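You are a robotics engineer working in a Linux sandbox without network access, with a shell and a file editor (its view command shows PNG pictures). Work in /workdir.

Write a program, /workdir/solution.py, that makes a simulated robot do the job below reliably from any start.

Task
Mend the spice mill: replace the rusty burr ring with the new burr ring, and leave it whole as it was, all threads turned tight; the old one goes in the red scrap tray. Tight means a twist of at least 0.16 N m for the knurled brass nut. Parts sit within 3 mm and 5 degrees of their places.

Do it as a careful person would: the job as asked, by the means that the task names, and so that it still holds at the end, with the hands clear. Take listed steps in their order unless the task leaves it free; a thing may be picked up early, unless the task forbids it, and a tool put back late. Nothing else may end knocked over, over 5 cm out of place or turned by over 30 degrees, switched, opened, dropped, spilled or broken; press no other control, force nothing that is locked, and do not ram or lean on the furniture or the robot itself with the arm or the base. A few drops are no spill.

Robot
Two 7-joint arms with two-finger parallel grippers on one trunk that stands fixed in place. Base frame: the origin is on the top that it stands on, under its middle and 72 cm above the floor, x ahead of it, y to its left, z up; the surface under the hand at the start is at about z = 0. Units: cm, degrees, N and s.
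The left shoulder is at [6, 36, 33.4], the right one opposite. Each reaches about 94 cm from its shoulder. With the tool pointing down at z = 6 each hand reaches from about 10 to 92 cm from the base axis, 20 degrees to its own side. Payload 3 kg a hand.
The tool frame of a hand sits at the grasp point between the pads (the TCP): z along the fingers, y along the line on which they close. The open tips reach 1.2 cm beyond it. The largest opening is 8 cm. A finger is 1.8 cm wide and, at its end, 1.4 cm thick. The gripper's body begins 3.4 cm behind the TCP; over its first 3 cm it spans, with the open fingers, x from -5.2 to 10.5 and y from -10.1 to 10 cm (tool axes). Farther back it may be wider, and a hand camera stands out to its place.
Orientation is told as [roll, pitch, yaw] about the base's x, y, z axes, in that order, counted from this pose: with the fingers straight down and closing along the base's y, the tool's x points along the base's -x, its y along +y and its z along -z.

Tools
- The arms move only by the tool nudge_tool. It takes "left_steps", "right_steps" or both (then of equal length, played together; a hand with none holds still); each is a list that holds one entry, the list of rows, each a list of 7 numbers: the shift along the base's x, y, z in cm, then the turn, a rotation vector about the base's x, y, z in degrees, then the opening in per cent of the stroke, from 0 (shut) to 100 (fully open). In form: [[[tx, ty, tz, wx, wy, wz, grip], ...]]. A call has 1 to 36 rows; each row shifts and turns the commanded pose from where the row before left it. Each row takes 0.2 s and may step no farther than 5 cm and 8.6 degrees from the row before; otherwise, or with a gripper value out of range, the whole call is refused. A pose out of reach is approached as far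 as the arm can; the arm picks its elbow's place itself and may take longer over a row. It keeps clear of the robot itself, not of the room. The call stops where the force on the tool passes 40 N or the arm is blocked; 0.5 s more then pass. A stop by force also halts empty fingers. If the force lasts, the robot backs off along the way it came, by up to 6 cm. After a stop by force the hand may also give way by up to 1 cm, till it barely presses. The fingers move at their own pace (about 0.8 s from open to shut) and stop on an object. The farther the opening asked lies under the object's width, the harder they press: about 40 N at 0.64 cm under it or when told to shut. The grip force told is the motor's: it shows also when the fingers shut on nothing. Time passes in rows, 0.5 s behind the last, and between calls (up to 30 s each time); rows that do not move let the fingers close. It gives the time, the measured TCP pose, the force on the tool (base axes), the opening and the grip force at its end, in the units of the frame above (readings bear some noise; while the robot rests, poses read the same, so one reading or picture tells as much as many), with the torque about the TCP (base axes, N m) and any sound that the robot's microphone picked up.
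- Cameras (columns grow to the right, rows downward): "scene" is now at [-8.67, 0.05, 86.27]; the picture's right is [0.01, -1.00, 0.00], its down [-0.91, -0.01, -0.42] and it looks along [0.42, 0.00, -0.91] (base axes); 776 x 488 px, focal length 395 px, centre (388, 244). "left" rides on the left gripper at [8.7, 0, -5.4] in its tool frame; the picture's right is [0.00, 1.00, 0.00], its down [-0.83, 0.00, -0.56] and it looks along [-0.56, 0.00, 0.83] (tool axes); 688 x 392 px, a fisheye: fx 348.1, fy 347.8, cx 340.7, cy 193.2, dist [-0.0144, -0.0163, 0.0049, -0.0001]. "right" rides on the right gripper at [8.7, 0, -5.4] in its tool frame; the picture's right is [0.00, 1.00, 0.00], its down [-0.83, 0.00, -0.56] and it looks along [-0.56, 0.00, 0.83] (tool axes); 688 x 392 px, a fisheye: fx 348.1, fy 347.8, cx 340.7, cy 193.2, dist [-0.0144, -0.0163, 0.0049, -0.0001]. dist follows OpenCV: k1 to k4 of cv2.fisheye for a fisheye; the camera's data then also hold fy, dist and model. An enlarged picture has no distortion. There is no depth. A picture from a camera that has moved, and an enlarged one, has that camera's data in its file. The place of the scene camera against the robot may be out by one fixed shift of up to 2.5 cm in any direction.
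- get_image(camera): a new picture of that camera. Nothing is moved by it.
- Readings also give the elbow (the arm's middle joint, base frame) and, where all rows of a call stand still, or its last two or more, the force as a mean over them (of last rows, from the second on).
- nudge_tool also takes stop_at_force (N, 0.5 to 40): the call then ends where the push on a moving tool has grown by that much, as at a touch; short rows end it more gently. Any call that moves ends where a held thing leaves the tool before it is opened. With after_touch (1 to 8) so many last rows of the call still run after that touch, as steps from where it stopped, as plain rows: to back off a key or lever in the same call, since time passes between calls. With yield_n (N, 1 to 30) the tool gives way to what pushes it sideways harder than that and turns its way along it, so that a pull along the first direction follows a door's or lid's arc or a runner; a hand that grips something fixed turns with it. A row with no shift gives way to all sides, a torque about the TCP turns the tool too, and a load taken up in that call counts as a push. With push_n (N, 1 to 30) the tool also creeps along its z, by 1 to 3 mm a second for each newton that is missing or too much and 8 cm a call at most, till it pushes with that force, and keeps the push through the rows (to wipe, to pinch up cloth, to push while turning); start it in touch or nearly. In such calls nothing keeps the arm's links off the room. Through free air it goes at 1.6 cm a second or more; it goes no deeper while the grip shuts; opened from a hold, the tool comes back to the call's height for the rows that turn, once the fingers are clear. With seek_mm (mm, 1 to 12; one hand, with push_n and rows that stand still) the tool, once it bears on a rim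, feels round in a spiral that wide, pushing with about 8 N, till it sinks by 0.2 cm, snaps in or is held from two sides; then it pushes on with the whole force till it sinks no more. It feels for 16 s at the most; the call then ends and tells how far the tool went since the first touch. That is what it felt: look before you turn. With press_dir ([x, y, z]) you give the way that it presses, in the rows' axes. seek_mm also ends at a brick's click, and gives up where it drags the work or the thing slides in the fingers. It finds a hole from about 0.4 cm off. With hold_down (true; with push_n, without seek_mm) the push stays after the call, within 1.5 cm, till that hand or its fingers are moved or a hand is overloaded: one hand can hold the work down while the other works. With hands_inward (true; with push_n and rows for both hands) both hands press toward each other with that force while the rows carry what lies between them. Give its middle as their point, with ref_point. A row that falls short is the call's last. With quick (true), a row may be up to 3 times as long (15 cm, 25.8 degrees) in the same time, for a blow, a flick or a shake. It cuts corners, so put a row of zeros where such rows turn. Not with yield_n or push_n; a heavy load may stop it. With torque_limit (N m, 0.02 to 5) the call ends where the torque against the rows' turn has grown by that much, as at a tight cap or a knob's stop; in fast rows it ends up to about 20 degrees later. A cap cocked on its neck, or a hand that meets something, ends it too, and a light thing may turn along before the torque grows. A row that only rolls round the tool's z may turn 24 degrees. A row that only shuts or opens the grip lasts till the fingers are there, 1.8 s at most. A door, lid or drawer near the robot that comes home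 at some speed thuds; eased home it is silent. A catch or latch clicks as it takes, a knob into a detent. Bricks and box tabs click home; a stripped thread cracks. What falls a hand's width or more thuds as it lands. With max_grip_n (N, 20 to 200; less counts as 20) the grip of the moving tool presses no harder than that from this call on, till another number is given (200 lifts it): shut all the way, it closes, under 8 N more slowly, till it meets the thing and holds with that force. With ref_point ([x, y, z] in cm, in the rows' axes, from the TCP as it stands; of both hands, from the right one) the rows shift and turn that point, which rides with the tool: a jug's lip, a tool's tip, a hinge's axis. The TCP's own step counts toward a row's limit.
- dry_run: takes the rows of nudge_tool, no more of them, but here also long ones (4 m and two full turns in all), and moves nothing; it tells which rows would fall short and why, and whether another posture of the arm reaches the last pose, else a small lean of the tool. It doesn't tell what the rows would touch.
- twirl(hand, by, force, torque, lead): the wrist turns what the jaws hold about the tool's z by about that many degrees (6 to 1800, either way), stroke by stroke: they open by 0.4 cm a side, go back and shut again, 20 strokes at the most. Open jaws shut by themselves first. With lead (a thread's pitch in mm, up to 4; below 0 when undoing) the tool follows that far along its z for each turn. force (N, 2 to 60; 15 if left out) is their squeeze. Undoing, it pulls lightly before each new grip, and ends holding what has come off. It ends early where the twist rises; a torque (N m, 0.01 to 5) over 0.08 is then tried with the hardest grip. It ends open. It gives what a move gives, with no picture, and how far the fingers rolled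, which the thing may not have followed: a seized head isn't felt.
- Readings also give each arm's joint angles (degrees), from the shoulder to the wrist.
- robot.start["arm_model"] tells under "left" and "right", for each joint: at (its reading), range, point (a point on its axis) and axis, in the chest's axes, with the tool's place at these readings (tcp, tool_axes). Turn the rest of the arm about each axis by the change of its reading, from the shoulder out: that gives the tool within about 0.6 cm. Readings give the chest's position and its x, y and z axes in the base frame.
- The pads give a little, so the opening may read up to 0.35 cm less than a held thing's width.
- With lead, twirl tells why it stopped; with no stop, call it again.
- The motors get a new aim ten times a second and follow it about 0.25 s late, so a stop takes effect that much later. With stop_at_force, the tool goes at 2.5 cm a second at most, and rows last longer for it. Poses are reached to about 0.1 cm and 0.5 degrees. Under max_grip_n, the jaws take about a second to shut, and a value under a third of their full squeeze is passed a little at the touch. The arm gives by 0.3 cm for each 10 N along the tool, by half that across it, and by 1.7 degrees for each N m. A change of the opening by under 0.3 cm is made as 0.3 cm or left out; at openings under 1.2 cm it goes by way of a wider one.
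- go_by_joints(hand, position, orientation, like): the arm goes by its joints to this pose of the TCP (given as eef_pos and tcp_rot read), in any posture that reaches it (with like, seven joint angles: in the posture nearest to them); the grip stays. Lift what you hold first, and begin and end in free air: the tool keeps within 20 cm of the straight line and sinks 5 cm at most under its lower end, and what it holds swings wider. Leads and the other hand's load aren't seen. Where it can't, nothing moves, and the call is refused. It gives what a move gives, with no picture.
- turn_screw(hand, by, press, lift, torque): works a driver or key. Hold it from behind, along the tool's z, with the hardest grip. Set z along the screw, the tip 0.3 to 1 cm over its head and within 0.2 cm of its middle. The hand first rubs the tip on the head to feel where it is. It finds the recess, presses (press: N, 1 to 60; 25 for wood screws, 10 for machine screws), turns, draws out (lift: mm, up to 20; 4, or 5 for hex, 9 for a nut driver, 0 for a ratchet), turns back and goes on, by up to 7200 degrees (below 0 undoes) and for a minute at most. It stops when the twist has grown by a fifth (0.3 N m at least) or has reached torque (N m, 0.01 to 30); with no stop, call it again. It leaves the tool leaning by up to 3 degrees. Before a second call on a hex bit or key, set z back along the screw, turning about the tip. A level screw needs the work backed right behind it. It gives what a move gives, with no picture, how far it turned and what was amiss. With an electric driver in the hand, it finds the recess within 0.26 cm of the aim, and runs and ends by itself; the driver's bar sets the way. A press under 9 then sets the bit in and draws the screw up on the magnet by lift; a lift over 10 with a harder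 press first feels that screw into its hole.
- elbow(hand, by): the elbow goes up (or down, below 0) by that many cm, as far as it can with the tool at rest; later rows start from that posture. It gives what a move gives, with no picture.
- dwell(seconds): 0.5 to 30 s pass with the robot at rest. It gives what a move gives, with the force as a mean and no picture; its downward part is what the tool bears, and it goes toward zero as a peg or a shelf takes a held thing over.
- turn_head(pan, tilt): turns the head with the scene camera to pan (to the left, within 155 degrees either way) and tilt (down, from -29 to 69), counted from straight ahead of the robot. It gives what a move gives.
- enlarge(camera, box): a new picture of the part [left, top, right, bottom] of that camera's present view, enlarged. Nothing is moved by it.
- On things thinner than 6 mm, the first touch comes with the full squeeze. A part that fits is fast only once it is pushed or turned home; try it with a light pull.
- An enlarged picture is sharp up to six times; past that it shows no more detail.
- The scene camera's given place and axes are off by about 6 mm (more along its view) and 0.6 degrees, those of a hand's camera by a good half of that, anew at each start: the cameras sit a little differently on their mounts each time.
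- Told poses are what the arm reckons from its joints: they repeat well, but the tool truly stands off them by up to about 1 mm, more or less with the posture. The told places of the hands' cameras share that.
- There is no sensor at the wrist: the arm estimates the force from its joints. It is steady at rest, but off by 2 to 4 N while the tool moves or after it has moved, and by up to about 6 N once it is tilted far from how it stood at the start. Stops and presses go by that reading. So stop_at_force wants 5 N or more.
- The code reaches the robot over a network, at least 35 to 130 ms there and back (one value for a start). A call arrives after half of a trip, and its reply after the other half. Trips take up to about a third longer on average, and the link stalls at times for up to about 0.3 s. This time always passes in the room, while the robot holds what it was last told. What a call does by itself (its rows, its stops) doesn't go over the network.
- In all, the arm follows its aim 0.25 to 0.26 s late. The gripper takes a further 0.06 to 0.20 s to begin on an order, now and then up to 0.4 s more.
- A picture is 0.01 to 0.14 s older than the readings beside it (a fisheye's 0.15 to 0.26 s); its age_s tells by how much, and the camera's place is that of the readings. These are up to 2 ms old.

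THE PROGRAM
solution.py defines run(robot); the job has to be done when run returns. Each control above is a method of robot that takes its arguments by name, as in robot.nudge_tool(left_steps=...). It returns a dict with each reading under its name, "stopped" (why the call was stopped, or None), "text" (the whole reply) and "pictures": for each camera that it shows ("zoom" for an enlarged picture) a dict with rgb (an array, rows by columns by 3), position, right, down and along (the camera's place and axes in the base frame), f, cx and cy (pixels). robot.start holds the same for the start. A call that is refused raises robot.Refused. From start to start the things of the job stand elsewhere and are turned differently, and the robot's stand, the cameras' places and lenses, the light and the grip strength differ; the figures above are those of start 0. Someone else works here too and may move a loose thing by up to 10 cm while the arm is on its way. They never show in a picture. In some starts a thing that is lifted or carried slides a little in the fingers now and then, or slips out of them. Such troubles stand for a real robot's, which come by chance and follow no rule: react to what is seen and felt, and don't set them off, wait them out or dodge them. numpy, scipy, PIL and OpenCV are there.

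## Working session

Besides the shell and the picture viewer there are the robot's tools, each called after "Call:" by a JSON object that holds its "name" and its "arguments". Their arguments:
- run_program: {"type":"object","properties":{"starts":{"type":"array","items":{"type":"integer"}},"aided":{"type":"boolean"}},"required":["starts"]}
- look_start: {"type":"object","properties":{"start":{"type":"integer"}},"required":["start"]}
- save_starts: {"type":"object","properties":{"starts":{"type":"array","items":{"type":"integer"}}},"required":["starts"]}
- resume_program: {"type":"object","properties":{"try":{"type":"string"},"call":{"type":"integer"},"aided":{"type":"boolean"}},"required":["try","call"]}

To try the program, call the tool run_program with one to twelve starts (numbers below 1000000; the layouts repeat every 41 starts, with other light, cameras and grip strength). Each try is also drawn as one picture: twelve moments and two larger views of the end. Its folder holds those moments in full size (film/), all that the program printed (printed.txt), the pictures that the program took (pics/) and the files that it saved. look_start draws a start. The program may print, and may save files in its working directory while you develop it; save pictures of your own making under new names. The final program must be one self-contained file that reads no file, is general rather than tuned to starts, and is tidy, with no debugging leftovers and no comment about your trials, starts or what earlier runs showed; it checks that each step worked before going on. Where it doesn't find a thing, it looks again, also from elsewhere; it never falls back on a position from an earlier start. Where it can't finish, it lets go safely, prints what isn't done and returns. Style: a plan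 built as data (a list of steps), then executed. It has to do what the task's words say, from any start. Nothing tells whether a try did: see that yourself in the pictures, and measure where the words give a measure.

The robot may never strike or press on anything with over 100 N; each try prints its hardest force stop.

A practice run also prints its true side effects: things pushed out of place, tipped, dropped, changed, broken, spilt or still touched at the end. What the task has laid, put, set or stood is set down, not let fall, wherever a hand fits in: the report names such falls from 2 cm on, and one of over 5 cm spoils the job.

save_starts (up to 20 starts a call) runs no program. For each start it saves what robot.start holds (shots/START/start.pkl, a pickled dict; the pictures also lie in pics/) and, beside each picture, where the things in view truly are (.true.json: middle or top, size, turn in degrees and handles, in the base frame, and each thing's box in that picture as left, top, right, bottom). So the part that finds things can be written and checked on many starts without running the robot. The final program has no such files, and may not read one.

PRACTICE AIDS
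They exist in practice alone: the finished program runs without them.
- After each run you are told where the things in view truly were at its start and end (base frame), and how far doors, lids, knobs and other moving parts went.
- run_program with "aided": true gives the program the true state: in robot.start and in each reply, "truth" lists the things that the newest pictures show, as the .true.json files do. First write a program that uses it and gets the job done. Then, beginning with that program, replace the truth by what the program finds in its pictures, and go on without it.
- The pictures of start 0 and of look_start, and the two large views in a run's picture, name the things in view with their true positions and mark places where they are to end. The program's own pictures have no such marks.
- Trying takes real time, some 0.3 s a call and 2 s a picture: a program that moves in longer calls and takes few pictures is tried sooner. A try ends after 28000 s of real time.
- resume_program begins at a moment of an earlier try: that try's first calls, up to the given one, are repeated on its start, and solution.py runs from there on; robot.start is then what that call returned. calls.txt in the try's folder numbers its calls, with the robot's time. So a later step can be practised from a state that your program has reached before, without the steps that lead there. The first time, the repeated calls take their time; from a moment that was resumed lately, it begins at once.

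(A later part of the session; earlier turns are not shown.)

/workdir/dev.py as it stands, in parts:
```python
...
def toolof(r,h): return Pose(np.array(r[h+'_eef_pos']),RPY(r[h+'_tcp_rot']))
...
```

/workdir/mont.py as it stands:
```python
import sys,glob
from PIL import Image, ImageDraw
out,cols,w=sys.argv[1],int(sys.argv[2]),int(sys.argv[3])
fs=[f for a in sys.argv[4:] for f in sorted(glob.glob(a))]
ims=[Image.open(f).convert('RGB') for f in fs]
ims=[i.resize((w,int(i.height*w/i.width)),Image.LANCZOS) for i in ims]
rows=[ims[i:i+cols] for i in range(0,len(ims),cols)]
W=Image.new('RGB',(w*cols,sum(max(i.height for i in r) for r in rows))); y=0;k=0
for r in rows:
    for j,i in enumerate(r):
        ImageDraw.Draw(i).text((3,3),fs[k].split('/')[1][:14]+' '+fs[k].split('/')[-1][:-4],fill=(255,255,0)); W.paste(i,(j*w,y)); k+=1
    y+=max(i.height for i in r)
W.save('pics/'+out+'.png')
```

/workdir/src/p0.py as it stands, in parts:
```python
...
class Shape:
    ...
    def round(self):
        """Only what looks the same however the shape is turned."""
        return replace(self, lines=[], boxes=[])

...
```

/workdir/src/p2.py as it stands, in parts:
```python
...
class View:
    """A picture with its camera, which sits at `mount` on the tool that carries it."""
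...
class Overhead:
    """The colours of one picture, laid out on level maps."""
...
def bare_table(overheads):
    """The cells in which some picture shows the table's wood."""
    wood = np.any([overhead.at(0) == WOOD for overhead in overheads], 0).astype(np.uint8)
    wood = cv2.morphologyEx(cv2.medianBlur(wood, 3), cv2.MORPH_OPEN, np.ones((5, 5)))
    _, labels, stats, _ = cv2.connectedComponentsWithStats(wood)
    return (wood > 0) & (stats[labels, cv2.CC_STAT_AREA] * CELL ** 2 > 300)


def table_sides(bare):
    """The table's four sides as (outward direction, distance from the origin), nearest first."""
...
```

View /workdir/start0/pics/000_scene.png

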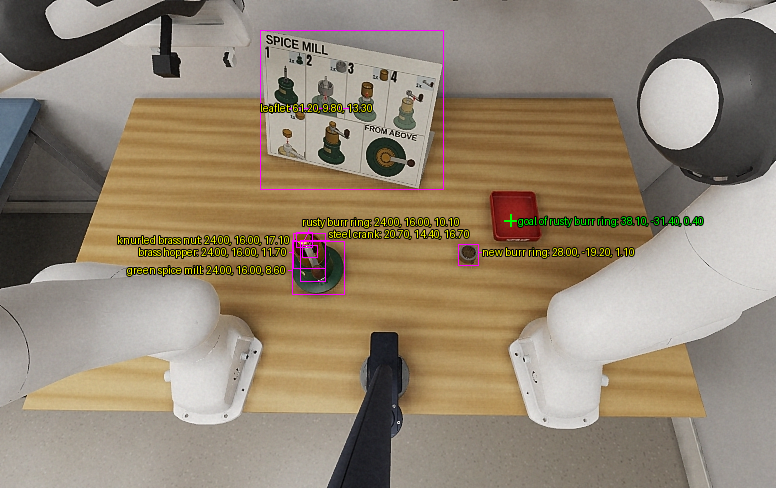

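```bash
cd /workdir && cat t13.py; echo; cat body.py; echo; python -c "
import json
for t in json.load(open('shots/0/pics/000_scene.true.json'))['things']: print(t)
"; ls runs; ls runs/015_start0 runs/015_start0/pics | head -120
```

```text
exec(open('dev.py').read())
W=MILL.topped(HOPPER,9).topped(CRANK,14.8).topped(NUT,16.2); ims=[]
for f in sorted(glob.glob('runs/017_*/survey.pkl')):
    d=pickle.load(open(f,'rb')); s=int(f.split('start')[1].split('/')[0]); T=d['truth']; t=time.time()
    V=[View(d['pics']['scene'])]+[View(d['pics'][h],toolof(d['last'],h)) for h in ('left','right')]; O=[Overhead(v) for v in V]
    bare=bare_table(O); sides=table_sides(bare); inside=np.all([MAP@w<x+1 for w,x in sides],0)
    L=spot_leaflet(O,bare,inside); e=lambda p,n,k='centre':np.round(p[:2]-T[n][k][:2],1).tolist()
    print(s,[(round(np.degrees(np.arctan2(w[1],w[0]))),round(x)) for w,x in sides],'leaf',L and (e(L.place,'leaflet'),round(wrap(L.yaw-T['leaflet']['yaw']))),
      'tray',[(round(q,2),e(p.place,'scrap','top'),round(wrap(p.yaw-T['scrap']['yaw'],180))) for q,p in map(spot_tray,O) if p])
    ms=[peak(spot_mill(o,bare)) for o in O]; rs=[peak(spot_ring(o,bare)) for o in O]
    P,q=locate(View(d['zoom']['mill','scene']),W,Pose(ms[0][1]),3,yaw_span=180); Q,q2=locate(View(d['zoom']['ring','scene']),RING,Pose.upright(*T['new burr ring']['centre'][:2]),3,yaw_span=90)
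    print('     mill',[(round(q,2),e(p,'green spice mill')) for q,p in ms],'|',round(q,2),round(wrap(P.yaw-T['green spice mill']['yaw'])),'ring',[(round(q,2),e(p,'new burr ring')) for q,p in rs],'|',round(q2,2),round(wrap(Q.yaw-T['new burr ring']['yaw'],180)),round(time.time()-t,1))
    ims.append(np.repeat(bare[::-1,::-1,None],3,2).astype(np.uint8)*200+np.uint8(inside[::-1,::-1,None]*np.array([50,0,0])))
save(ims,4,w=330)

def run(robot):
    b=B(robot); out={'start':{k:v for k,v in robot.start.items()}}; T={t['name']:t for t in robot.start['truth']}
    for h in ('left','right'):
        k=Kin(robot.start,h); p,_=b.pose(h); d=p-k.pt[0]; bear=np.degrees(np.arctan2(d[1],d[0]))*k.ax[0][2]
        q=np.array([bear,-20,0,75,0,147,0.]); p,R,_,_=k.fk(q)
        r=gbj(b,h,p[0],R[0],q)
        if r['stopped']: b.show(h)
    out['pics']={}
    for c in ('scene','left','right'):
        out['pics'][c]=b.pic(c); T.update({t['name']:t for t in b.truth})
    out['last']={k:v for k,v in b.last.items() if k!='pictures'}; out['truth']=T
    M=np.array(T['green spice mill']['centre']); N=np.array(T['new burr ring']['centre'])
    out['zoom']={}
    for n,P,half in (('mill',M+[0,0,3],60),('ring',N,35)):
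        for c in ('scene',):
            u=np.clip(proj(out['pics'][c],P)[0],half,[776-half,488-half]); out['zoom'][n,c]=b.zoom(c,[u[0]-half,u[1]-half,u[0]+half,u[1]+half])
    if M[1]>14:
        h='right'; k=Kin(robot.start,h); p=np.array([M[0],M[1],25.]); q=bestq(k,p,RPY(0,0,60)); out['cal']=[]
        for q7 in (60,-20,-100,-170):
            q[6]=q7; R=k.fk(q)[1][0]; gbj(b,h,p,R,q); b.upd(robot.dwell(seconds=.5)); out['cal'].append((b.pose(h),zat(b,h,[M[0],M[1],11],150)))
    pickle.dump(out,open('survey.pkl','wb'))

{'name': 'green spice mill', 'centre': [24.0, 16.0, 8.6], 'size': [12.0, 12.0, 17.3], 'yaw': -154.0, 'tilt': 0, 'foot_top_z': [0.0, 17.3], 'box': [292, 241, 344, 294]}
{'name': 'new burr ring', 'centre': [28.0, -19.2, 1.1], 'size': [4.2, 4.9, 2.2], 'yaw': -64.0, 'tilt': 0, 'foot_top_z': [0.0, 2.3], 'box': [458, 244, 478, 265]}
{'name': 'brass hopper', 'centre': [24.0, 16.0, 11.7], 'size': [5.8, 5.8, 5.3], 'yaw': -154.0, 'tilt': 0, 'foot_top_z': [9.0, 14.3], 'box': [293, 233, 325, 268]}
{'name': 'steel crank', 'centre': [20.7, 14.4, 16.7], 'size': [10.0, 2.6, 3.8], 'yaw': -154.0, 'tilt': 0, 'foot_top_z': [14.8, 18.6], 'box': [300, 240, 325, 281]}
{'name': 'knurled brass nut', 'centre': [24.0, 16.0, 17.1], 'size': [2.8, 2.8, 1.9], 'yaw': -154.0, 'tilt': 0, 'foot_top_z': [16.2, 18.1], 'box': [296, 232, 312, 247]}
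{'name': 'rusty burr ring', 'centre': [24.0, 16.0, 10.1], 'size': [4.2, 4.9, 2.2], 'yaw': -154.0, 'tilt': 0, 'foot_top_z': [9.0, 11.3], 'box': [302, 245, 317, 257]}
{'name': 'scrap', 'top': [38.1, -31.4, 0.4], 'size': [10.4, 12.4], 'yaw': -90.0}
{'name': 'leaflet', 'centre': [61.2, 9.8, 13.3], 'size': [42.0, 19.3, 26.5], 'yaw': -105.0, 'tilt': 0, 'foot_top_z': [0.0, 26.5], 'box': [260, 30, 443, 189]}
002_start1
004_start0
005_start0
006_start0
007_start0
008_start0
009_start0
010_start0
011_start0
012_start0
013_start1
013_start19
013_start2
013_start22
013_start33
013_start4
013_start5
013_start9
014_start0
014_start19
014_start2
014_start25
014_start4
014_start5
015_start0
016_start0
017_start0
017_start42
017_start43
017_start46
017_start49
017_start50
017_start51
017_start55
017_start59
017_start60
017_start63
017_start66
runs/015_start0:
calls.txt
film
film.png
pics
printed.txt
solution.py

runs/015_start0/pics:
134_zoom.json
134_zoom.png
139_zoom.json
139_zoom.png
141_zoom.json
141_zoom.png
143_zoom.json
143_zoom.png
145_zoom.json
145_zoom.png
149_zoom.json
149_zoom.png
155_zoom.json
155_zoom.png
160_zoom.json
160_zoom.png
165_zoom.json
165_zoom.png
170_zoom.json
170_zoom.png
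176_zoom.json
176_zoom.png
181_right.json
181_right.png
194_zoom.json
194_zoom.png
199_zoom.json
199_zoom.png
204_zoom.json
204_zoom.png
207_right.json
207_right.png
211_zoom.json
211_zoom.png
216_zoom.json
216_zoom.png
221_zoom.json
221_zoom.png
226_zoom.json
226_zoom.png
232_zoom.json
232_zoom.png
237_zoom.json
237_zoom.png
242_zoom.json
242_zoom.png
247_zoom.json
247_zoom.png
250_right.json
250_right.png
258_zoom.json
258_zoom.png
262_zoom.json
262_zoom.png
```

```bash
cd /workdir && sed -n '/^def run/,$p' runs/015_start0/solution.py; cut -c1-260 runs/015_start0/printed.txt | head -70; python mont.py pics/a.png 6 260 'runs/015_start0/pics/*_zoom.png'
```

```text
def run(robot):
    b=B(robot); M=np.array([24.,16,0]); h='right'
    k=Kin(pickle.load(open('/workdir/shots/0/start.pkl','rb')),h)
    def sh(tag,*n):
        r=b.last; print(tag,'t',r['time'],r[h+'_eef_pos'],r[h+'_tcp_rot'],'F',r[h+'_contact_force'],'M',r[h+'_moment'],'gap',r[h+'_finger_gap'],(r['stopped'] or '')[:60],[l for l in r['text'].split('\n') if 'sound' in l or 'hear' in l],
          [(t['name'][:9],t.get('centre'),t['yaw'],t.get('tilt')) for t in b.truth if any(x in t['name'] for x in n)])
    R=tilted(143,45); b.grip[h]=75
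    b.go(h,[38,-15.9,4],R); fine(b,h,[38,-15.9,2.5],R); b.jaw(h,0); zat(b,h,b.pose(h)[0],110); sh('ring held','rusty')
    b.rel(h,[0,0,20]); zat(b,h,b.pose(h)[0],110); sh('lifted','rusty')
    R=tilted(117,45); p=np.array([24,16,23.]); gbj(b,h,p,R,bestq(k,p,R)); zat(b,h,b.pose(h)[0],110); sh('over mill','rusty','mill')
    b.go(h,[24,16,13.],R); zat(b,h,b.pose(h)[0],110); sh('low','rusty','mill')
    for dx,dy,da in ((0,0,0),(.15,0,0),(0,0,4),(0,.25,0),(0,0,9),(0,0,0)):
        R=tilted(117+da,45); fine(b,h,[24+dx,16+dy,12.9],R)
        b.rel(h,[0,0,-1.7],step=.25,stop_at_force=7); zat(b,h,b.pose(h)[0],110); sh(f'ring in {dx,dy,da}','rusty','mill')
        if (dx,dy,da)==(0,0,0) and b.last['time']>320: break
        b.go(h,[24+dx,16+dy,12.9],R)
    b.jaw(h,75); b.rel(h,[0,0,0.5]); b.go(h,[26.5,11,16]); b.go(h,[26.5,11,26]); b.pic(h); sh('released','rusty','mill')
    R=RPY(0,0,120); p=np.array([38.1,7.9,14]); b.grip[h]=100; b.jaw(h,100); gbj(b,h,p+[0,0,8],R,bestq(k,p,R)); fine(b,h,[38.1,7.9,5.3],R); b.jaw(h,0); b.rel(h,[0,0,19]); b.go(h,[24,16,24],R); b.go(h,[24,16,16],R)
    for i,(dx,dy) in enumerate(((.15,0),(0,.3),(0,0))):
        fine(b,h,[24+dx,16+dy,15.7],R); b.rel(h,[0,0,-1.7],step=.25,stop_at_force=7); zat(b,h,b.pose(h)[0],130); sh(f'hopper on {dx,dy}','hopper','mill')
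        if i<2: b.go(h,[24+dx,16+dy,15.7],R)
    b.jaw(h,100); b.rel(h,[0,0,9]); b.pic(h); sh('released','hopper','mill')
    R=RPY(0,0,206); b.go(h,[38.1,-4,23],R,grip=55); b.go(h,[38.1,-4,7],R); zat(b,h,[38.1,-4,1.4],70); fine(b,h,[38.1,-4,1.1],R); b.jaw(h,0); b.rel(h,[0,0,19]); zat(b,h,b.pose(h)[0],90); sh('crank held','crank')
    b.go(h,[24,16,20],R)
    for i,(dx,dy,da) in enumerate(((0,0,0),(.1,0,0),(0,.2,0),(0,0,4),(0,0,9),(0,0,0))):
        R=RPY(0,0,207+da); fine(b,h,[24+dx,16+dy,17.7],R); b.rel(h,[0,0,-2.1],step=.25,stop_at_force=7); zat(b,h,b.pose(h)[0],90); sh(f'crank on {dx,dy,da}','crank','mill')
        if i<5: b.go(h,[24+dx,16+dy,17.7],R)
    b.jaw(h,55); b.rel(h,[0,0,7]); b.pic(h); sh('released','crank','mill')
    R=RPY(0,0,120); b.go(h,[24,0.1,23],R); fine(b,h,[24,0.1,1.4],R); b.jaw(h,0); b.rel(h,[0,0,20]); b.go(h,[24,16,21.4],R); zat(b,h,b.pose(h)[0],90); sh('nut held','nut')
    fine(b,h,[24,16,19],R); b.rel(h,[0,0,-1.5],step=.2,stop_at_force=6); zat(b,h,b.pose(h)[0],90); sh('nut touch','nut','mill','crank')
ring held t 292.5 [37.95, -15.85, 2.52] [0.1, 45.0, -36.8] F [0.6, -1.5, -0.3] M [-0.12, -0.21, 0.12] gap 4.11  [] [('rusty bur', [38.1, -16.0, 1.1], -121.0, 0)]
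lifted t 294.2 [37.91, -15.85, 22.53] [0.0, 44.9, -36.9] F [0.4, -2.0, -2.0] M [0.01, -0.14, 0.01] gap 4.11  [] [('rusty bur', [38.1, -16.0, 21.1], -121.0, 0)]
over mill t 296.3 [24.0, 16.04, 22.96] [0.1, 45.1, -62.9] F [0.9, -2.7, -1.6] M [0.12, -0.11, 0.2] gap 4.11  [] [('green spi', [24.0, 16.0, 8.6], -154.0, 0), ('rusty bur', [24.1, 15.8, 21.6], -147.0, 0)]
low t 297.7 [23.99, 15.96, 12.99] [-0.1, 44.9, -63.1] F [0.7, -1.5, -0.5] M [-0.02, -0.09, 0.2] gap 4.11  [] [('green spi', [24.0, 16.0, 8.6], -154.0, 0), ('rusty bur', [24.1, 15.8, 11.6], -147.0, 0)]
ring in (0, 0, 0) t 301.0 [24.04, 16.12, 12.41] [-0.1, 44.8, -63.2] F [0.6, -3.6, -0.2] M [0.18, -0.12, 0.25] gap 4.11 stopped in row 5 (right hand): the force on the tool changed [] [('green spi', [24.0, 16.0, 8.6], -154.0, 0), ('rusty bur', [24.1, 15.9, 11.0
ring in (0.15, 0, 0) t 305.0 [24.13, 16.06, 12.47] [-0.1, 45.1, -63.2] F [-1.0, -1.5, 0.1] M [0.08, 0.12, 0.09] gap 4.11 stopped in row 5 (right hand): the force on the tool changed [] [('green spi', [24.0, 16.0, 8.6], -154.0, 0), ('rusty bur', [24.2, 15.9, 11
ring in (0, 0, 4) t 309.0 [23.93, 16.11, 12.41] [0.2, 45.0, -58.9] F [0.3, -2.4, -0.4] M [-0.08, -0.07, 0.19] gap 4.11 stopped in row 5 (right hand): the force on the tool changed [] [('green spi', [24.0, 16.0, 8.6], -154.0, 0), ('rusty bur', [24.0, 15.9, 11.0
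ring in (0, 0.25, 0) t 312.9 [24.09, 16.24, 12.42] [0.1, 45.0, -62.7] F [0.3, -2.2, 0.8] M [-0.23, -0.24, 0.43] gap 4.11 stopped in row 4 (right hand): the force on the tool changed [] [('green spi', [24.0, 16.0, 8.6], -154.0, 0), ('rusty bur', [24.2, 16.0, 11
ring in (0, 0, 9) t 317.1 [23.94, 16.09, 12.41] [0.1, 45.0, -54.1] F [0.7, -3.1, 0.9] M [-0.02, -0.18, 0.22] gap 4.11 stopped in row 5 (right hand): the force on the tool changed [] [('green spi', [24.0, 16.0, 8.6], -154.0, 0), ('rusty bur', [24.0, 15.9, 11.0]
ring in (0, 0, 0) t 321.3 [24.07, 16.12, 12.4] [0.0, 45.2, -62.7] F [0.3, -2.2, -0.2] M [-0.08, -0.16, 0.32] gap 4.11 stopped in row 5 (right hand): the force on the tool changed [] [('green spi', [24.0, 16.0, 8.6], -154.0, 0), ('rusty bur', [24.1, 15.9, 11.0]
released t 325.6 [26.46, 10.95, 26.02] [-0.1, 45.1, -62.9] F [0.1, -2.4, 0.0] M [-0.13, -0.03, 0.11] gap 6.01  [] [('green spi', [24.0, 16.0, 8.6], -154.0, 0), ('rusty bur', [24.1, 15.9, 11.0], -146.0, 1)]
hopper on (0.15, 0) t 342.5 [24.1, 15.99, 14.97] [0.0, 0.2, 119.8] F [-0.5, 0.1, 0.7] M [-0.09, -0.04, 0.08] gap 5.73 stopped in row 5 (right hand): the force on the tool changed [] [('green spi', [24.0, 16.0, 8.6], -154.0, 0), ('brass hop', [24.1, 16.0, 12.4]
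hopper on (0, 0.3) t 346.6 [24.02, 16.26, 15.03] [0.2, -0.5, 120.3] F [0.4, 0.5, 0.8] M [-0.36, 0.13, 0.13] gap 5.72 stopped in row 5 (right hand): the force on the tool changed [] [('green spi', [24.0, 16.0, 8.6], -154.0, 0), ('brass hop', [24.0, 16.3, 12.5],
hopper on (0, 0) t 351.2 [24.01, 16.04, 14.27] [-0.2, -0.3, 120.2] F [0.6, -1.6, 3.4] M [0.03, 0.18, 0.02] gap 5.72  [] [('green spi', [24.0, 16.0, 8.6], -154.0, 0), ('brass hop', [24.0, 16.1, 11.7], -157.0, 1)]
released t 353.9 [23.99, 15.94, 23.0] [0.0, 0.0, 120.2] F [0.9, -0.4, -1.2] M [-0.05, 0.08, -0.19] gap 8.0  [] [('green spi', [24.0, 16.0, 8.6], -154.0, 0), ('brass hop', [24.0, 16.0, 11.7], -157.0, 0)]
crank held t 362.8 [38.12, -4.09, 20.19] [0.1, 0.2, -153.8] F [0.6, 0.2, 0.2] M [-0.06, 0.14, -0.06] gap 0.0  [] [('steel cra', [34.9, -5.5, 1.9], -153.0, 0)]
crank on (0, 0, 0) t 368.6 [23.99, 16.08, 18.5] [-0.2, 0.0, -153.0] F [0.1, -0.2, 1.1] M [-0.19, 0.18, 0.08] gap 0.0 stopped in row 2 (right hand): the force on the tool changed [] [('green spi', [24.0, 16.0, 8.6], -154.0, 0), ('steel cra', [34.9, -5.5, 1.9], 
crank on (0.1, 0, 0) t 372.3 [24.01, 16.11, 18.5] [-0.2, 0.3, -152.9] F [-0.1, -0.6, 3.0] M [-0.09, 0.04, 0.06] gap 0.01 stopped in row 3 (right hand): the force on the tool changed [] [('green spi', [24.0, 16.0, 8.6], -154.0, 0), ('steel cra', [34.9, -5.5, 1.
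crank on (0, 0.2, 0) t 376.0 [23.99, 16.21, 18.5] [0.0, 0.3, -153.3] F [0.4, 0.2, 1.4] M [-0.07, 0.25, 0.05] gap 0.0 stopped in row 3 (right hand): the force on the tool changed [] [('green spi', [24.0, 16.0, 8.6], -154.0, 0), ('steel cra', [34.9, -5.5, 1.9], 
crank on (0, 0, 4) t 379.9 [23.92, 16.18, 18.5] [-0.5, 0.5, -149.0] F [-0.2, -0.4, 2.2] M [-0.2, 0.31, -0.02] gap 0.01 stopped in row 3 (right hand): the force on the tool changed [] [('green spi', [24.0, 16.0, 8.6], -154.0, 0), ('steel cra', [34.9, -5.5, 1.9]
crank on (0, 0, 9) t 383.7 [23.94, 16.21, 18.5] [0.0, 0.0, -143.9] F [-0.2, -0.1, 0.1] M [-0.09, 0.11, -0.04] gap 0.0 stopped in row 3 (right hand): the force on the tool changed [] [('green spi', [24.0, 16.0, 8.6], -154.0, 0), ('steel cra', [34.9, -5.5, 1.9],
crank on (0, 0, 0) t 387.8 [24.03, 16.23, 18.51] [-0.4, 0.4, -153.0] F [-1.1, -0.7, 1.2] M [0.08, -0.02, -0.09] gap 0.0 stopped in row 3 (right hand): the force on the tool changed [] [('green spi', [24.0, 16.0, 8.6], -154.0, 0), ('steel cra', [34.9, -5.5, 1.9
released t 390.8 [24.05, 16.32, 25.41] [-0.4, 0.3, -153.0] F [0.9, -0.7, 0.3] M [0.02, 0.14, -0.12] gap 4.41  [] [('green spi', [24.0, 16.0, 8.6], -154.0, 0), ('steel cra', [34.9, -5.5, 1.9], -153.0, 0)]
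nut held t 401.1 [23.96, 16.09, 21.45] [-0.2, -0.1, 120.2] F [0.3, -0.1, -1.5] M [0.08, 0.18, -0.08] gap 2.54  [] [('knurled b', [24.0, 16.1, 20.9], 143.0, 0)]
nut touch t 404.4 [24.06, 16.07, 18.33] [0.1, 0.3, 119.6] F [0.2, 1.6, -0.2] M [-0.09, 0.24, -0.03] gap 2.54 stopped in row 5 (right hand): the force on the tool changed [] [('green spi', [24.0, 16.0, 8.6], -154.0, 0), ('steel cra', [34.9, -5.5, 1.9], -153.0, Traceback (most recent call last):
  File "/workdir/mont.py", line 13, in <module>
    W.save('pics/'+out+'.png')
    ~~~~~~^^^^^^^^^^^^^^^^^^^^
    fp = builtins.open(filename, "w+b")
FileNotFoundError: [Errno 2] No such file or directory: 'pics/pics/a.png.png'
```

View /workdir/pics/a.png

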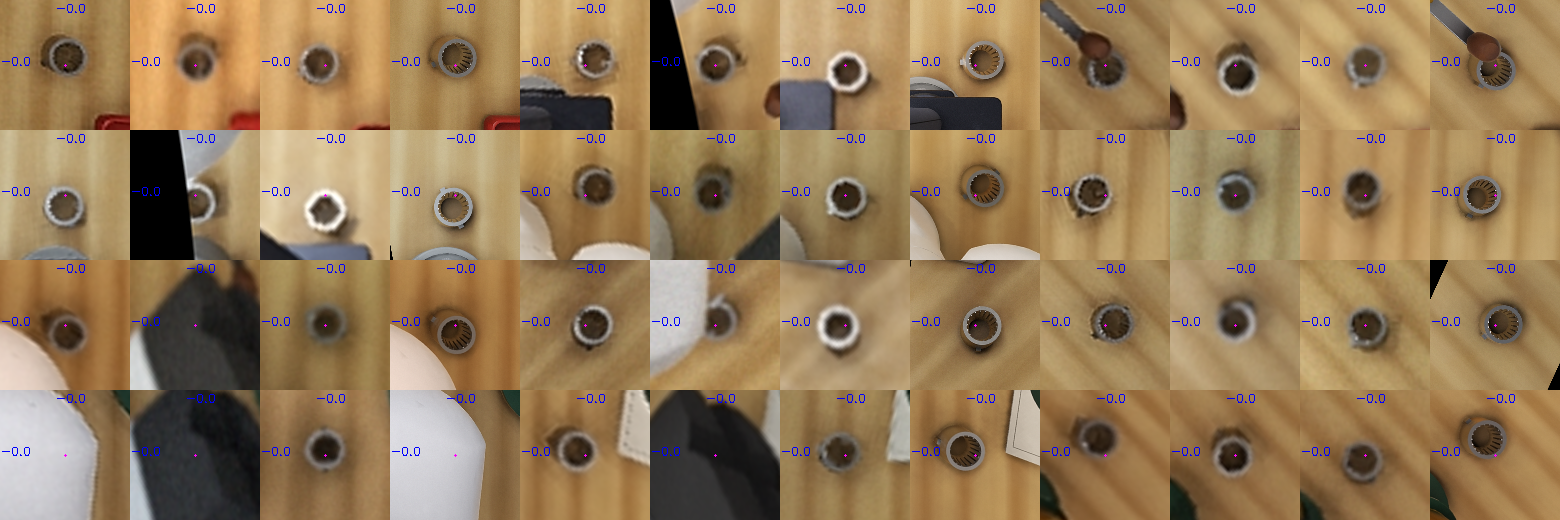

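```bash
cd /workdir && python mont.py a 7 220 'runs/015_start0/pics/*_zoom.png'
```

```text
(no output)
```

View /workdir/pics/a.png

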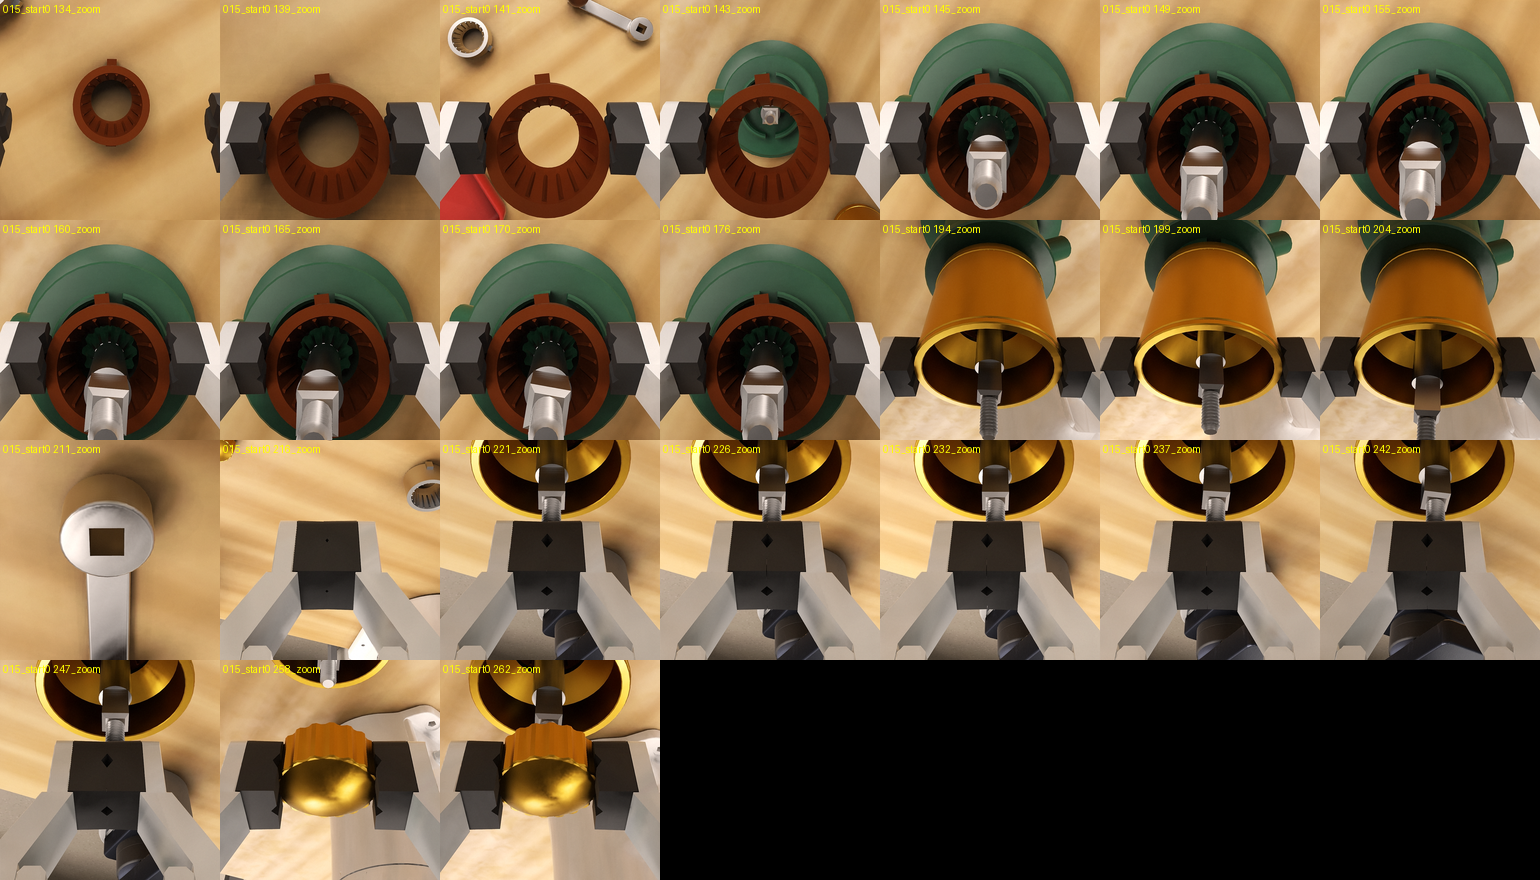

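```bash
cd /workdir && grep -h "twirl" runs/*/solution.py | sort -u | cut -c1-330; grep -h -i "twirl" runs/*/calls.txt | cut -c1-200 | sort -u | head -20; grep -h -i "rolled" runs/*/printed.txt | cut -c1-420 | sort -u | head -12; cat tab.py
```

```text
        r=b.upd(robot.twirl(hand='right',by=-720,force=20,lead=-1.0)); extra(r); b.show('right')
    r=b.upd(robot.twirl(hand=h,by=360,force=20,lead=1,torque=.26)); sh('twirl','nut','mill','crank'); extra(r)
    r=b.upd(robot.twirl(hand=h,by=360,force=20,lead=1.0,torque=0.25)); extra(r); b.show(h); tr(b,'nut','crank','mill')
    r=b.upd(robot.twirl(hand=h,by=90,force=20,lead=1,torque=.26)); sh('twirl','nut','mill','crank'); extra(r)
    r=b.upd(robot.twirl(hand=h,by=90,force=20,lead=1.0,torque=0.4)); extra(r); b.show(h); tr(b,'nut','crank','mill')
29 45.5 s twirl
30 61.2 s twirl
30 80.7 s twirl
32 142.2 s twirl
34 200.6 s twirl
54 112.2 s twirl
56 133.0 s twirl
    ['fingers rolled: -720.0', 'strokes: 5', 'stopped: it has come off its thread and is still held']
    ['fingers rolled: -720.0', 'strokes: 5']
    ['fingers rolled: 101.0', 'strokes: 3', 'stopped: the twist at the wrist rose to the torque asked for']
    ['fingers rolled: 360.0', 'strokes: 3']
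    ['fingers rolled: 90.0', 'strokes: 2']
import json,pickle,glob
for s in range(41):
    try: d=pickle.load(open(f'shots/{s}/start.pkl','rb'))
    except: continue
    T={}
    for c in ['scene','left','right']:
        for t in json.load(open(f'shots/{s}/pics/000_{c}.true.json'))['things']:
            T.setdefault(t['name'],t)
    def f(n):
        t=T.get(n)
        if not t: return '---'
        p=t.get('centre',t.get('top'))
        return '(%5.1f %5.1f %4.1f|%4.0f)'%(*p,t['yaw'])
    print(s,'mill',f('green spice mill'),'new',f('new burr ring'),'tray',f('scrap'),'leaf',f('leaflet'),'L',d['left_eef_pos'],'R',d['right_eef_pos'],d['head pan, tilt'], [k for k in T if k not in ('green spice mill','new burr ring','scrap','leaflet','brass hopper','steel crank','knurled brass nut','rusty burr ring')])
print()
for s in range(41):
    try: T={t['name']:t for t in json.load(open(f'shots/{s}/pics/000_scene.true.json'))['things']}
    except: continue
    print(s,[(k[:9],t['size'],t.get('foot_top_z'),t['yaw']) for k,t in T.items() if k not in('leaflet',)])
```

```bash
cd /workdir && python -c "
import pickle,numpy as np
np.set_printoptions(precision=2,suppress=True,linewidth=150)
d=pickle.load(open('shots/0/start.pkl','rb'))
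for h in ('left','right'):
    m=d['arm_model'][h]
    for k,v in m.items(): print(h,k,np.array(v).round(2).tolist())
print({k:(v if k!='rgb' else v.shape) for k,v in d['pictures']['left'].items()})
"; tail -5 runs/015_start0/calls.txt | cut -c1-250; ls -la --time-style=full-iso runs/017_start*/calls.txt runs/017_start*/solution.py | awk '{print $7,$9}'; tail -1 runs/017_start0/calls.txt | cut -c1-100
```

```text
left at [6.67, -28.98, 1.49, 135.5, 0.73, 73.46, 7.78]
left range [[-164.0, 164.0], [-99.0, 99.0], [-164.0, 164.0], [6.0, 174.0], [-164.0, 164.0], [-33.0, 179.0], [-209.0, 119.0]]
left point [[6.0, 36.0, 0.0], [6.0, 36.0, 0.0], [-9.2, 37.78, 27.65], [-2.06, 36.73, 31.64], [36.72, 31.33, 28.63], [36.72, 31.33, 28.63], [45.44, 30.15, 17.93]]
left axis [[0.0, 0.0, -1.0], [0.12, 0.99, 0.0], [0.48, -0.06, -0.87], [0.14, 0.99, 0.01], [-0.95, 0.13, 0.28], [0.14, 0.99, 0.0], [-0.0, -0.0, 1.0]]
232 401.2 s enlarge
233 402.0 s nudge_tool
234 402.8 s nudge_tool
235 404.4 s nudge_tool
236 404.5 s enlarge
00:00:00.000000000 runs/017_start0/calls.txt
22:03:49.780392965 runs/017_start0/solution.py
00:00:00.000000000 runs/017_start42/calls.txt
22:03:46.178899970 runs/017_start42/solution.py
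00:00:00.000000000 runs/017_start43/calls.txt
22:04:41.243998618 runs/017_start43/solution.py
00:00:00.000000000 runs/017_start46/calls.txt
22:04:31.836981598 runs/017_start46/solution.py
00:00:00.000000000 runs/017_start49/calls.txt
22:02:57.938243145 runs/017_start49/solution.py
00:00:00.000000000 runs/017_start50/calls.txt
22:04:37.331298241 runs/017_start50/solution.py
00:00:00.000000000 runs/017_start51/calls.txt
22:03:53.856034292 runs/017_start51/solution.py
00:00:00.000000000 runs/017_start55/calls.txt
22:03:42.959389702 runs/017_start55/solution.py
00:00:00.000000000 runs/017_start59/calls.txt
22:02:59.386539009 runs/017_start59/solution.py
00:00:00.000000000 runs/017_start60/calls.txt
22:04:30.028247286 runs/017_start60/solution.py
00:00:00.000000000 runs/017_start63/calls.txt
22:02:57.048706298 runs/017_start63/solution.py
00:00:00.000000000 runs/017_start66/calls.txt
22:02:59.252039617 runs/017_start66/solution.py
19 21.1 s enlargeTraceback (most recent call last):
  File "<string>", line 7, in <module>
    for k,v in m.items(): print(h,k,np.array(v).round(2).tolist())
                                    ~~~~~~~~~~~~~~~~~^^^
numpy._core._exceptions._UFuncOutputCastingError: Cannot cast ufunc 'multiply' output from dtype('float64') to dtype('bool') with casting rule 'same_kind'
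```

```bash
cd /workdir && cat > t16.py <<'E'
exec(open('dev.py').read())
for f in sorted(glob.glob('runs/017_*/survey.pkl')):
    d=pickle.load(open(f,'rb')); s=int(f.split('start')[1].split('/')[0])
    V=[View(d['pics']['scene'])]+[View(d['pics'][h],toolof(d['last'],h)) for h in ('left','right')]; O=[Overhead(v) for v in V]
    bare=bare_table(O); sides=table_sides(bare)
    print(s,[(round(np.degrees(np.arctan2(w[1],w[0]))),round(x)) for w,x in sides],d['last']['left_eef_pos'],d['last']['right_eef_pos'],d['last']['head pan, tilt'])
print(d['start']['arm_model']['right'].keys(), d['start']['arm_model']['right']['axis'])
E
python t16.py; python tab.py | head -40 | cut -c1-135
```

```text
0 [(180, 7), (-90, 64), (90, 76), (0, 78)] [29.84, 32.43, 72.22] [28.8, -28.39, 72.19] [0.4, 65.3]
42 [(180, 11), (-90, 60), (90, 80), (0, 76)] [28.65, 44.2, 72.17] [25.31, -21.66, 72.23] [14.4, 66.7]
43 [(-135, 28), (135, 41), (-45, 101), (45, 59)] [23.86, 19.79, 72.21] [29.09, -42.89, 72.18] [-23.1, 63.6]
46 [(180, 12), (90, 79), (-90, 63), (0, 73)] [29.29, 41.89, 72.17] [22.86, -18.88, 72.18] [10.1, 70.2]
49 [(180, 7), (-90, 96), (90, 45), (0, 78)] [22.92, 18.91, 72.2] [27.66, -46.51, 72.23] [-28.8, 62.2]
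50 [(180, 8), (-90, 55), (90, 86), (0, 78)] [28.35, 44.92, 72.15] [23.19, -19.12, 72.22] [19.1, 64.4]
51 [(180, 6), (-90, 85), (90, 57), (0, 78)] [24.17, 20.13, 72.21] [27.97, -45.9, 72.22] [-28.3, 62.7]
55 [(135, 27), (-135, 44), (-45, 59), (45, 96)] [29.78, 39.9, 72.23] [25.0, -21.3, 72.24] [-9.3, 62.5]
59 [(135, 44), (-135, 27), (-45, 95), (45, 59)] [23.71, 19.66, 72.24] [29.69, -40.2, 72.25] [-24.7, 61.9]
60 [(-180, 8), (90, 46), (-90, 94), (0, 80)] [22.95, 18.89, 72.21] [29.15, -42.64, 72.22] [-51.0, 65.3]
63 [(180, 8), (-90, 94), (90, 46), (0, 78)] [24.5, 20.58, 72.2] [29.06, -42.85, 72.2] [-49.4, 63.5]
66 [(-136, 28), (134, 34), (-46, 105), (44, 60)] [23.98, 19.96, 72.23] [29.18, -42.44, 72.22] [-20.5, 60.7]
dict_keys(['at', 'range', 'point', 'axis', 'slides', 'tcp', 'tool_axes']) [[0.0, 0.0, 1.0], [0.1646, 0.9864, 0.0], [-0.7403, 0.1235, 0.6609], [0.2127, 0.9755, 0.0559], [0.972, -0.2054, -0.1138], [0.2066, 0.9784, -0.0012], [-0.0009, -0.001, -1.0]]
0 mill ( 24.0  16.0  8.6|-154) new ( 28.0 -19.2  1.1| -64) tray ( 38.1 -31.4  0.4| -90) leaf ( 61.2   9.8 13.3|-105) L [45.46, 30.15, 4
1 mill ( 22.5  14.3  8.6|-151) new (  7.3   6.9  1.1|  94) tray ( 14.7 -12.7  0.4| 177) leaf ( 56.0  22.9 13.3| -89) L [44.55, 50.14, 3
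2 mill ( 18.3 -14.6  8.6| -42) new ( 32.2 -26.1  1.1| 154) tray ( 42.9 -38.9  0.4| -91) leaf ( 49.5  -0.9 13.3| -47) L [48.24, -4.99, 4
3 mill ( 38.4 -19.3  8.6| -99) new ( 30.1  -8.3  1.1|  53) tray ( 57.1 -42.9  0.4| -48) leaf ( 49.7   6.0 13.3| -29) L [59.82, 0.07, 35
4 mill ( 29.0 -22.2  8.6| -24) new ( 50.1 -32.5  1.1| -77) tray ( 48.5 -48.8  0.4| -50) leaf ( 56.2  -1.8 13.3| -52) L [48.0, -7.19, 42
5 mill ( 22.3  17.9  8.6|-120) new (  1.1   9.4  1.1|  26) tray ( 21.0 -12.1  0.4| 101) leaf ( 56.7  20.9 13.3| -78) L [39.95, 54.04, 3
6 mill ( 26.6  -8.2  8.6|  42) new ( 34.6 -31.7  1.1| -10) tray ( 52.9 -31.7  0.4|  37) leaf ( 53.0   0.4 13.3| -53) L [48.47, -2.2, 39
7 mill ( 31.1  -8.9  8.6|-106) new ( 16.9 -20.4  1.1|  38) tray ( 44.9 -40.1  0.4| -79) leaf ( 54.6   0.1 13.3| -35) L [54.71, -2.3, 41
8 mill ( 28.4 -14.3  8.6|-102) new ( 17.6 -28.4  1.1| 127) tray ( 34.4 -42.9  0.4|  69) leaf ( 57.7 -22.8 13.3| -86) L [47.78, -8.35, 4
9 mill ( 35.4  32.3  8.6| -59) new ( 22.1  19.2  1.1| -22) tray ( 17.8  -7.1  0.4|  72) leaf ( 57.3  21.3 13.3| -96) L [39.55, 55.96, 4
10 mill ( 28.8 -14.5  8.6| -71) new ( 29.1 -37.1  1.1|-121) tray ( 27.2 -53.0  0.4| -87) leaf ( 57.3 -23.2 13.3| -85) L [54.95, -1.52, 
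11 mill ( 20.0   5.2  8.6| -68) new ( 20.8  17.7  1.1|-165) tray ( 12.4 -16.5  0.4| 138) leaf ( 51.6  23.7 13.3| -76) L [46.07, 34.44, 
12 mill ( 35.0 -12.6  8.6| -49) new ( 51.7 -27.2  1.1| -22) tray ( 45.6 -47.9  0.4| -10) leaf ( 51.8   5.3 13.3| -30) L [54.0, -8.0, 34
13 mill ( 22.0 -14.7  8.6| -92) new ( 27.8 -28.4  1.1| 142) tray ( 43.8 -18.0  0.4| 137) leaf ( 55.6   3.5 13.3| -47) L [55.72, -3.53, 
14 mill ( 32.4  11.7  8.6| -91) new (  6.2  19.1  1.1|  -4) tray ( 12.3 -12.6  0.4| -67) leaf ( 53.0   1.7 13.3|-132) L [44.34, 37.43, 
15 mill ( 28.2  -2.7  8.6| -61) new ( 17.8 -27.2  1.1| 179) tray ( 39.1 -27.7  0.4| 120) leaf ( 51.9   2.0 13.3| -41) L [55.04, 3.52, 3
16 mill ( 31.5 -20.8  8.6|   2) new ( 30.7 -37.4  1.1|  49) tray ( 45.0 -47.3  0.4| -57) leaf ( 48.7  -6.9 13.3| -41) L [47.77, -8.43, 
17 mill ( 25.7 -11.5  8.6| -73) new ( 36.3 -45.7  1.1| -51) tray ( 56.5 -41.5  0.4| -70) leaf ( 53.4  -0.8 13.3| -41) L [47.7, -8.86, 3
18 mill ( 35.6 -10.3  8.6| -72) new ( 15.3 -10.7  1.1| 131) tray ( 48.2 -39.7  0.4|  -8) leaf ( 51.3   3.8 13.3| -43) L [59.17, 1.27, 3
19 mill ( 36.7 -33.2  8.6| -62) new ( 23.8 -40.1  1.1|-178) tray ( 24.3 -61.2  0.4| -68) leaf ( 59.5 -17.4 13.3| -83) L [55.36, -8.56, 
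20 mill ( 18.2  16.6  8.6|-103) new ( 24.7  -9.0  1.1| -40) tray ( 33.7 -24.1  0.4| -71) leaf ( 56.0   1.2 13.3| -84) L [45.68, 44.67, 
21 mill ( 35.3 -11.1  8.6| -22) new ( 20.3 -25.5  1.1|  85) tray ( 50.8 -34.5  0.4|  57) leaf ( 56.7   2.9 13.3| -42) L [48.53, -0.67, 
22 mill ( 26.7 -13.1  8.6|-126) new ( 34.9 -36.5  1.1|-104) tray ( 28.6 -65.4  0.4| -76) leaf ( 52.8 -17.9 13.3| -98) L [47.58, -9.35, 
23 mill ( 31.2 -13.8  8.6| -49) new ( 29.7 -33.9  1.1|  61) tray ( 42.8 -30.9  0.4|-133) leaf ( 50.9   2.4 13.3| -30) L [53.42, -1.72, 
24 mill ( 16.9  -5.2  8.6| -32) new ( 31.8 -18.5  1.1| 102) tray ( 48.5 -32.1  0.4| -29) leaf ( 56.2  -2.3 13.3| -56) L [48.5, -1.71, 3
25 mill ( 21.7 -27.4  8.6| -38) new ( 31.4 -19.1  1.1|  39) tray ( 57.3 -31.1  0.4| 154) leaf ( 43.5   4.6 13.3| -26) L [51.26, -8.82, 
26 mill ( 35.6 -18.0  8.6| -40) new ( 22.4 -11.3  1.1|  42) tray ( 48.1 -35.3  0.4|  86) leaf ( 48.7  -1.6 13.3| -52) L [48.24, -4.88, 
27 mill ( 23.2 -21.8  8.6|-135) new ( 37.0 -17.4  1.1|  43) tray ( 28.9 -42.0  0.4| -64) leaf ( 55.9 -19.3 13.3| -90) L [48.22, -5.36, 
28 mill ( 24.9 -25.8  8.6| -37) new ( 39.8 -29.8  1.1| 174) tray ( 52.5 -40.1  0.4| -33) leaf ( 55.0  -4.9 13.3| -39) L [51.63, -1.06, 
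29 mill ( 33.3 -24.0  8.6| -97) new ( 15.0 -21.0  1.1| 126) tray ( 39.9 -44.6  0.4|  52) leaf ( 62.7 -23.0 13.3| -96) L [48.5, -2.98, 3
30 mill ( 21.8 -23.8  8.6|   2) new ( 40.8 -12.9  1.1|  98) tray ( 61.1 -42.7  0.4| -78) leaf ( 52.5   4.6 13.3| -52) L [47.94, -7.18, 
31 mill ( 34.5 -15.3  8.6| -61) new ( 37.7 -35.3  1.1| -60) tray ( 43.0 -48.0  0.4|  -7) leaf ( 57.8   0.4 13.3| -44) L [57.08, -2.2, 3
32 mill ( 42.3 -24.3  8.6| -38) new ( 31.1 -17.1  1.1| -82) tray ( 54.4 -55.0  0.4| -26) leaf ( 63.3  -8.9 13.3| -57) L [48.51, -1.0, 3
33 mill ( 26.1 -16.0  8.6|-119) new ( 25.8 -30.3  1.1| -21) tray ( 21.7 -57.3  0.4| -69) leaf ( 54.8 -13.8 13.3|-106) L [47.94, -7.37, 
34 mill ( 20.6  -9.8  8.6|  -3) new ( 31.4 -20.4  1.1|  71) tray ( 41.8 -45.8  0.4|-144) leaf ( 56.2   0.9 13.3| -36) L [48.09, -6.52, 
35 mill ( 18.1 -11.1  8.6| -48) new ( 32.2 -38.8  1.1| 115) tray ( 50.0 -43.6  0.4| -55) leaf ( 42.8  -1.8 13.3| -51) L [48.49, -1.26, 
36 mill ( 22.1 -21.7  8.6|  -1) new ( 41.3 -24.7  1.1|  70) tray ( 43.5 -48.6  0.4| -65) leaf ( 40.5   1.3 13.3| -41) L [51.55, -8.56, 
37 mill ( 18.2 -15.2  8.6| -71) new ( 34.4 -39.9  1.1| -67) tray ( 28.9 -64.8  0.4| -93) leaf ( 53.2 -32.3 13.3|-103) L [48.13, -5.68, 
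38 mill ( 22.0  14.7  8.6|-112) new ( 39.1  19.2  1.1| 113) tray ( 23.3 -14.1  0.4|-129) leaf ( 59.6  26.1 13.3| -83) L [47.62, 43.65, 
39 mill ( 21.3 -15.4  8.6| -95) new ( 44.2 -16.1  1.1|  82) tray ( 52.1 -34.6  0.4|  63) leaf ( 57.6   1.1 13.3| -44) L [48.42, -2.69, Traceback (most recent call last):
  File "/workdir/tab.py", line 19, in <module>
    print(s,[(k[:9],t['size'],t.get('foot_top_z'),t['yaw']) for k,t in T.items() if k not in('leaflet',)])
    ~~~~~^^^^^^^^^^^^^^^^^^^^^^^^^^^^^^^^^^^^^^^^^^^^^^^^^^^^^^^^^^^^^^^^^^^^^^^^^^^^^^^^^^^^^^^^^^^^^^^^^
BrokenPipeError: [Errno 32] Broken pipe
```

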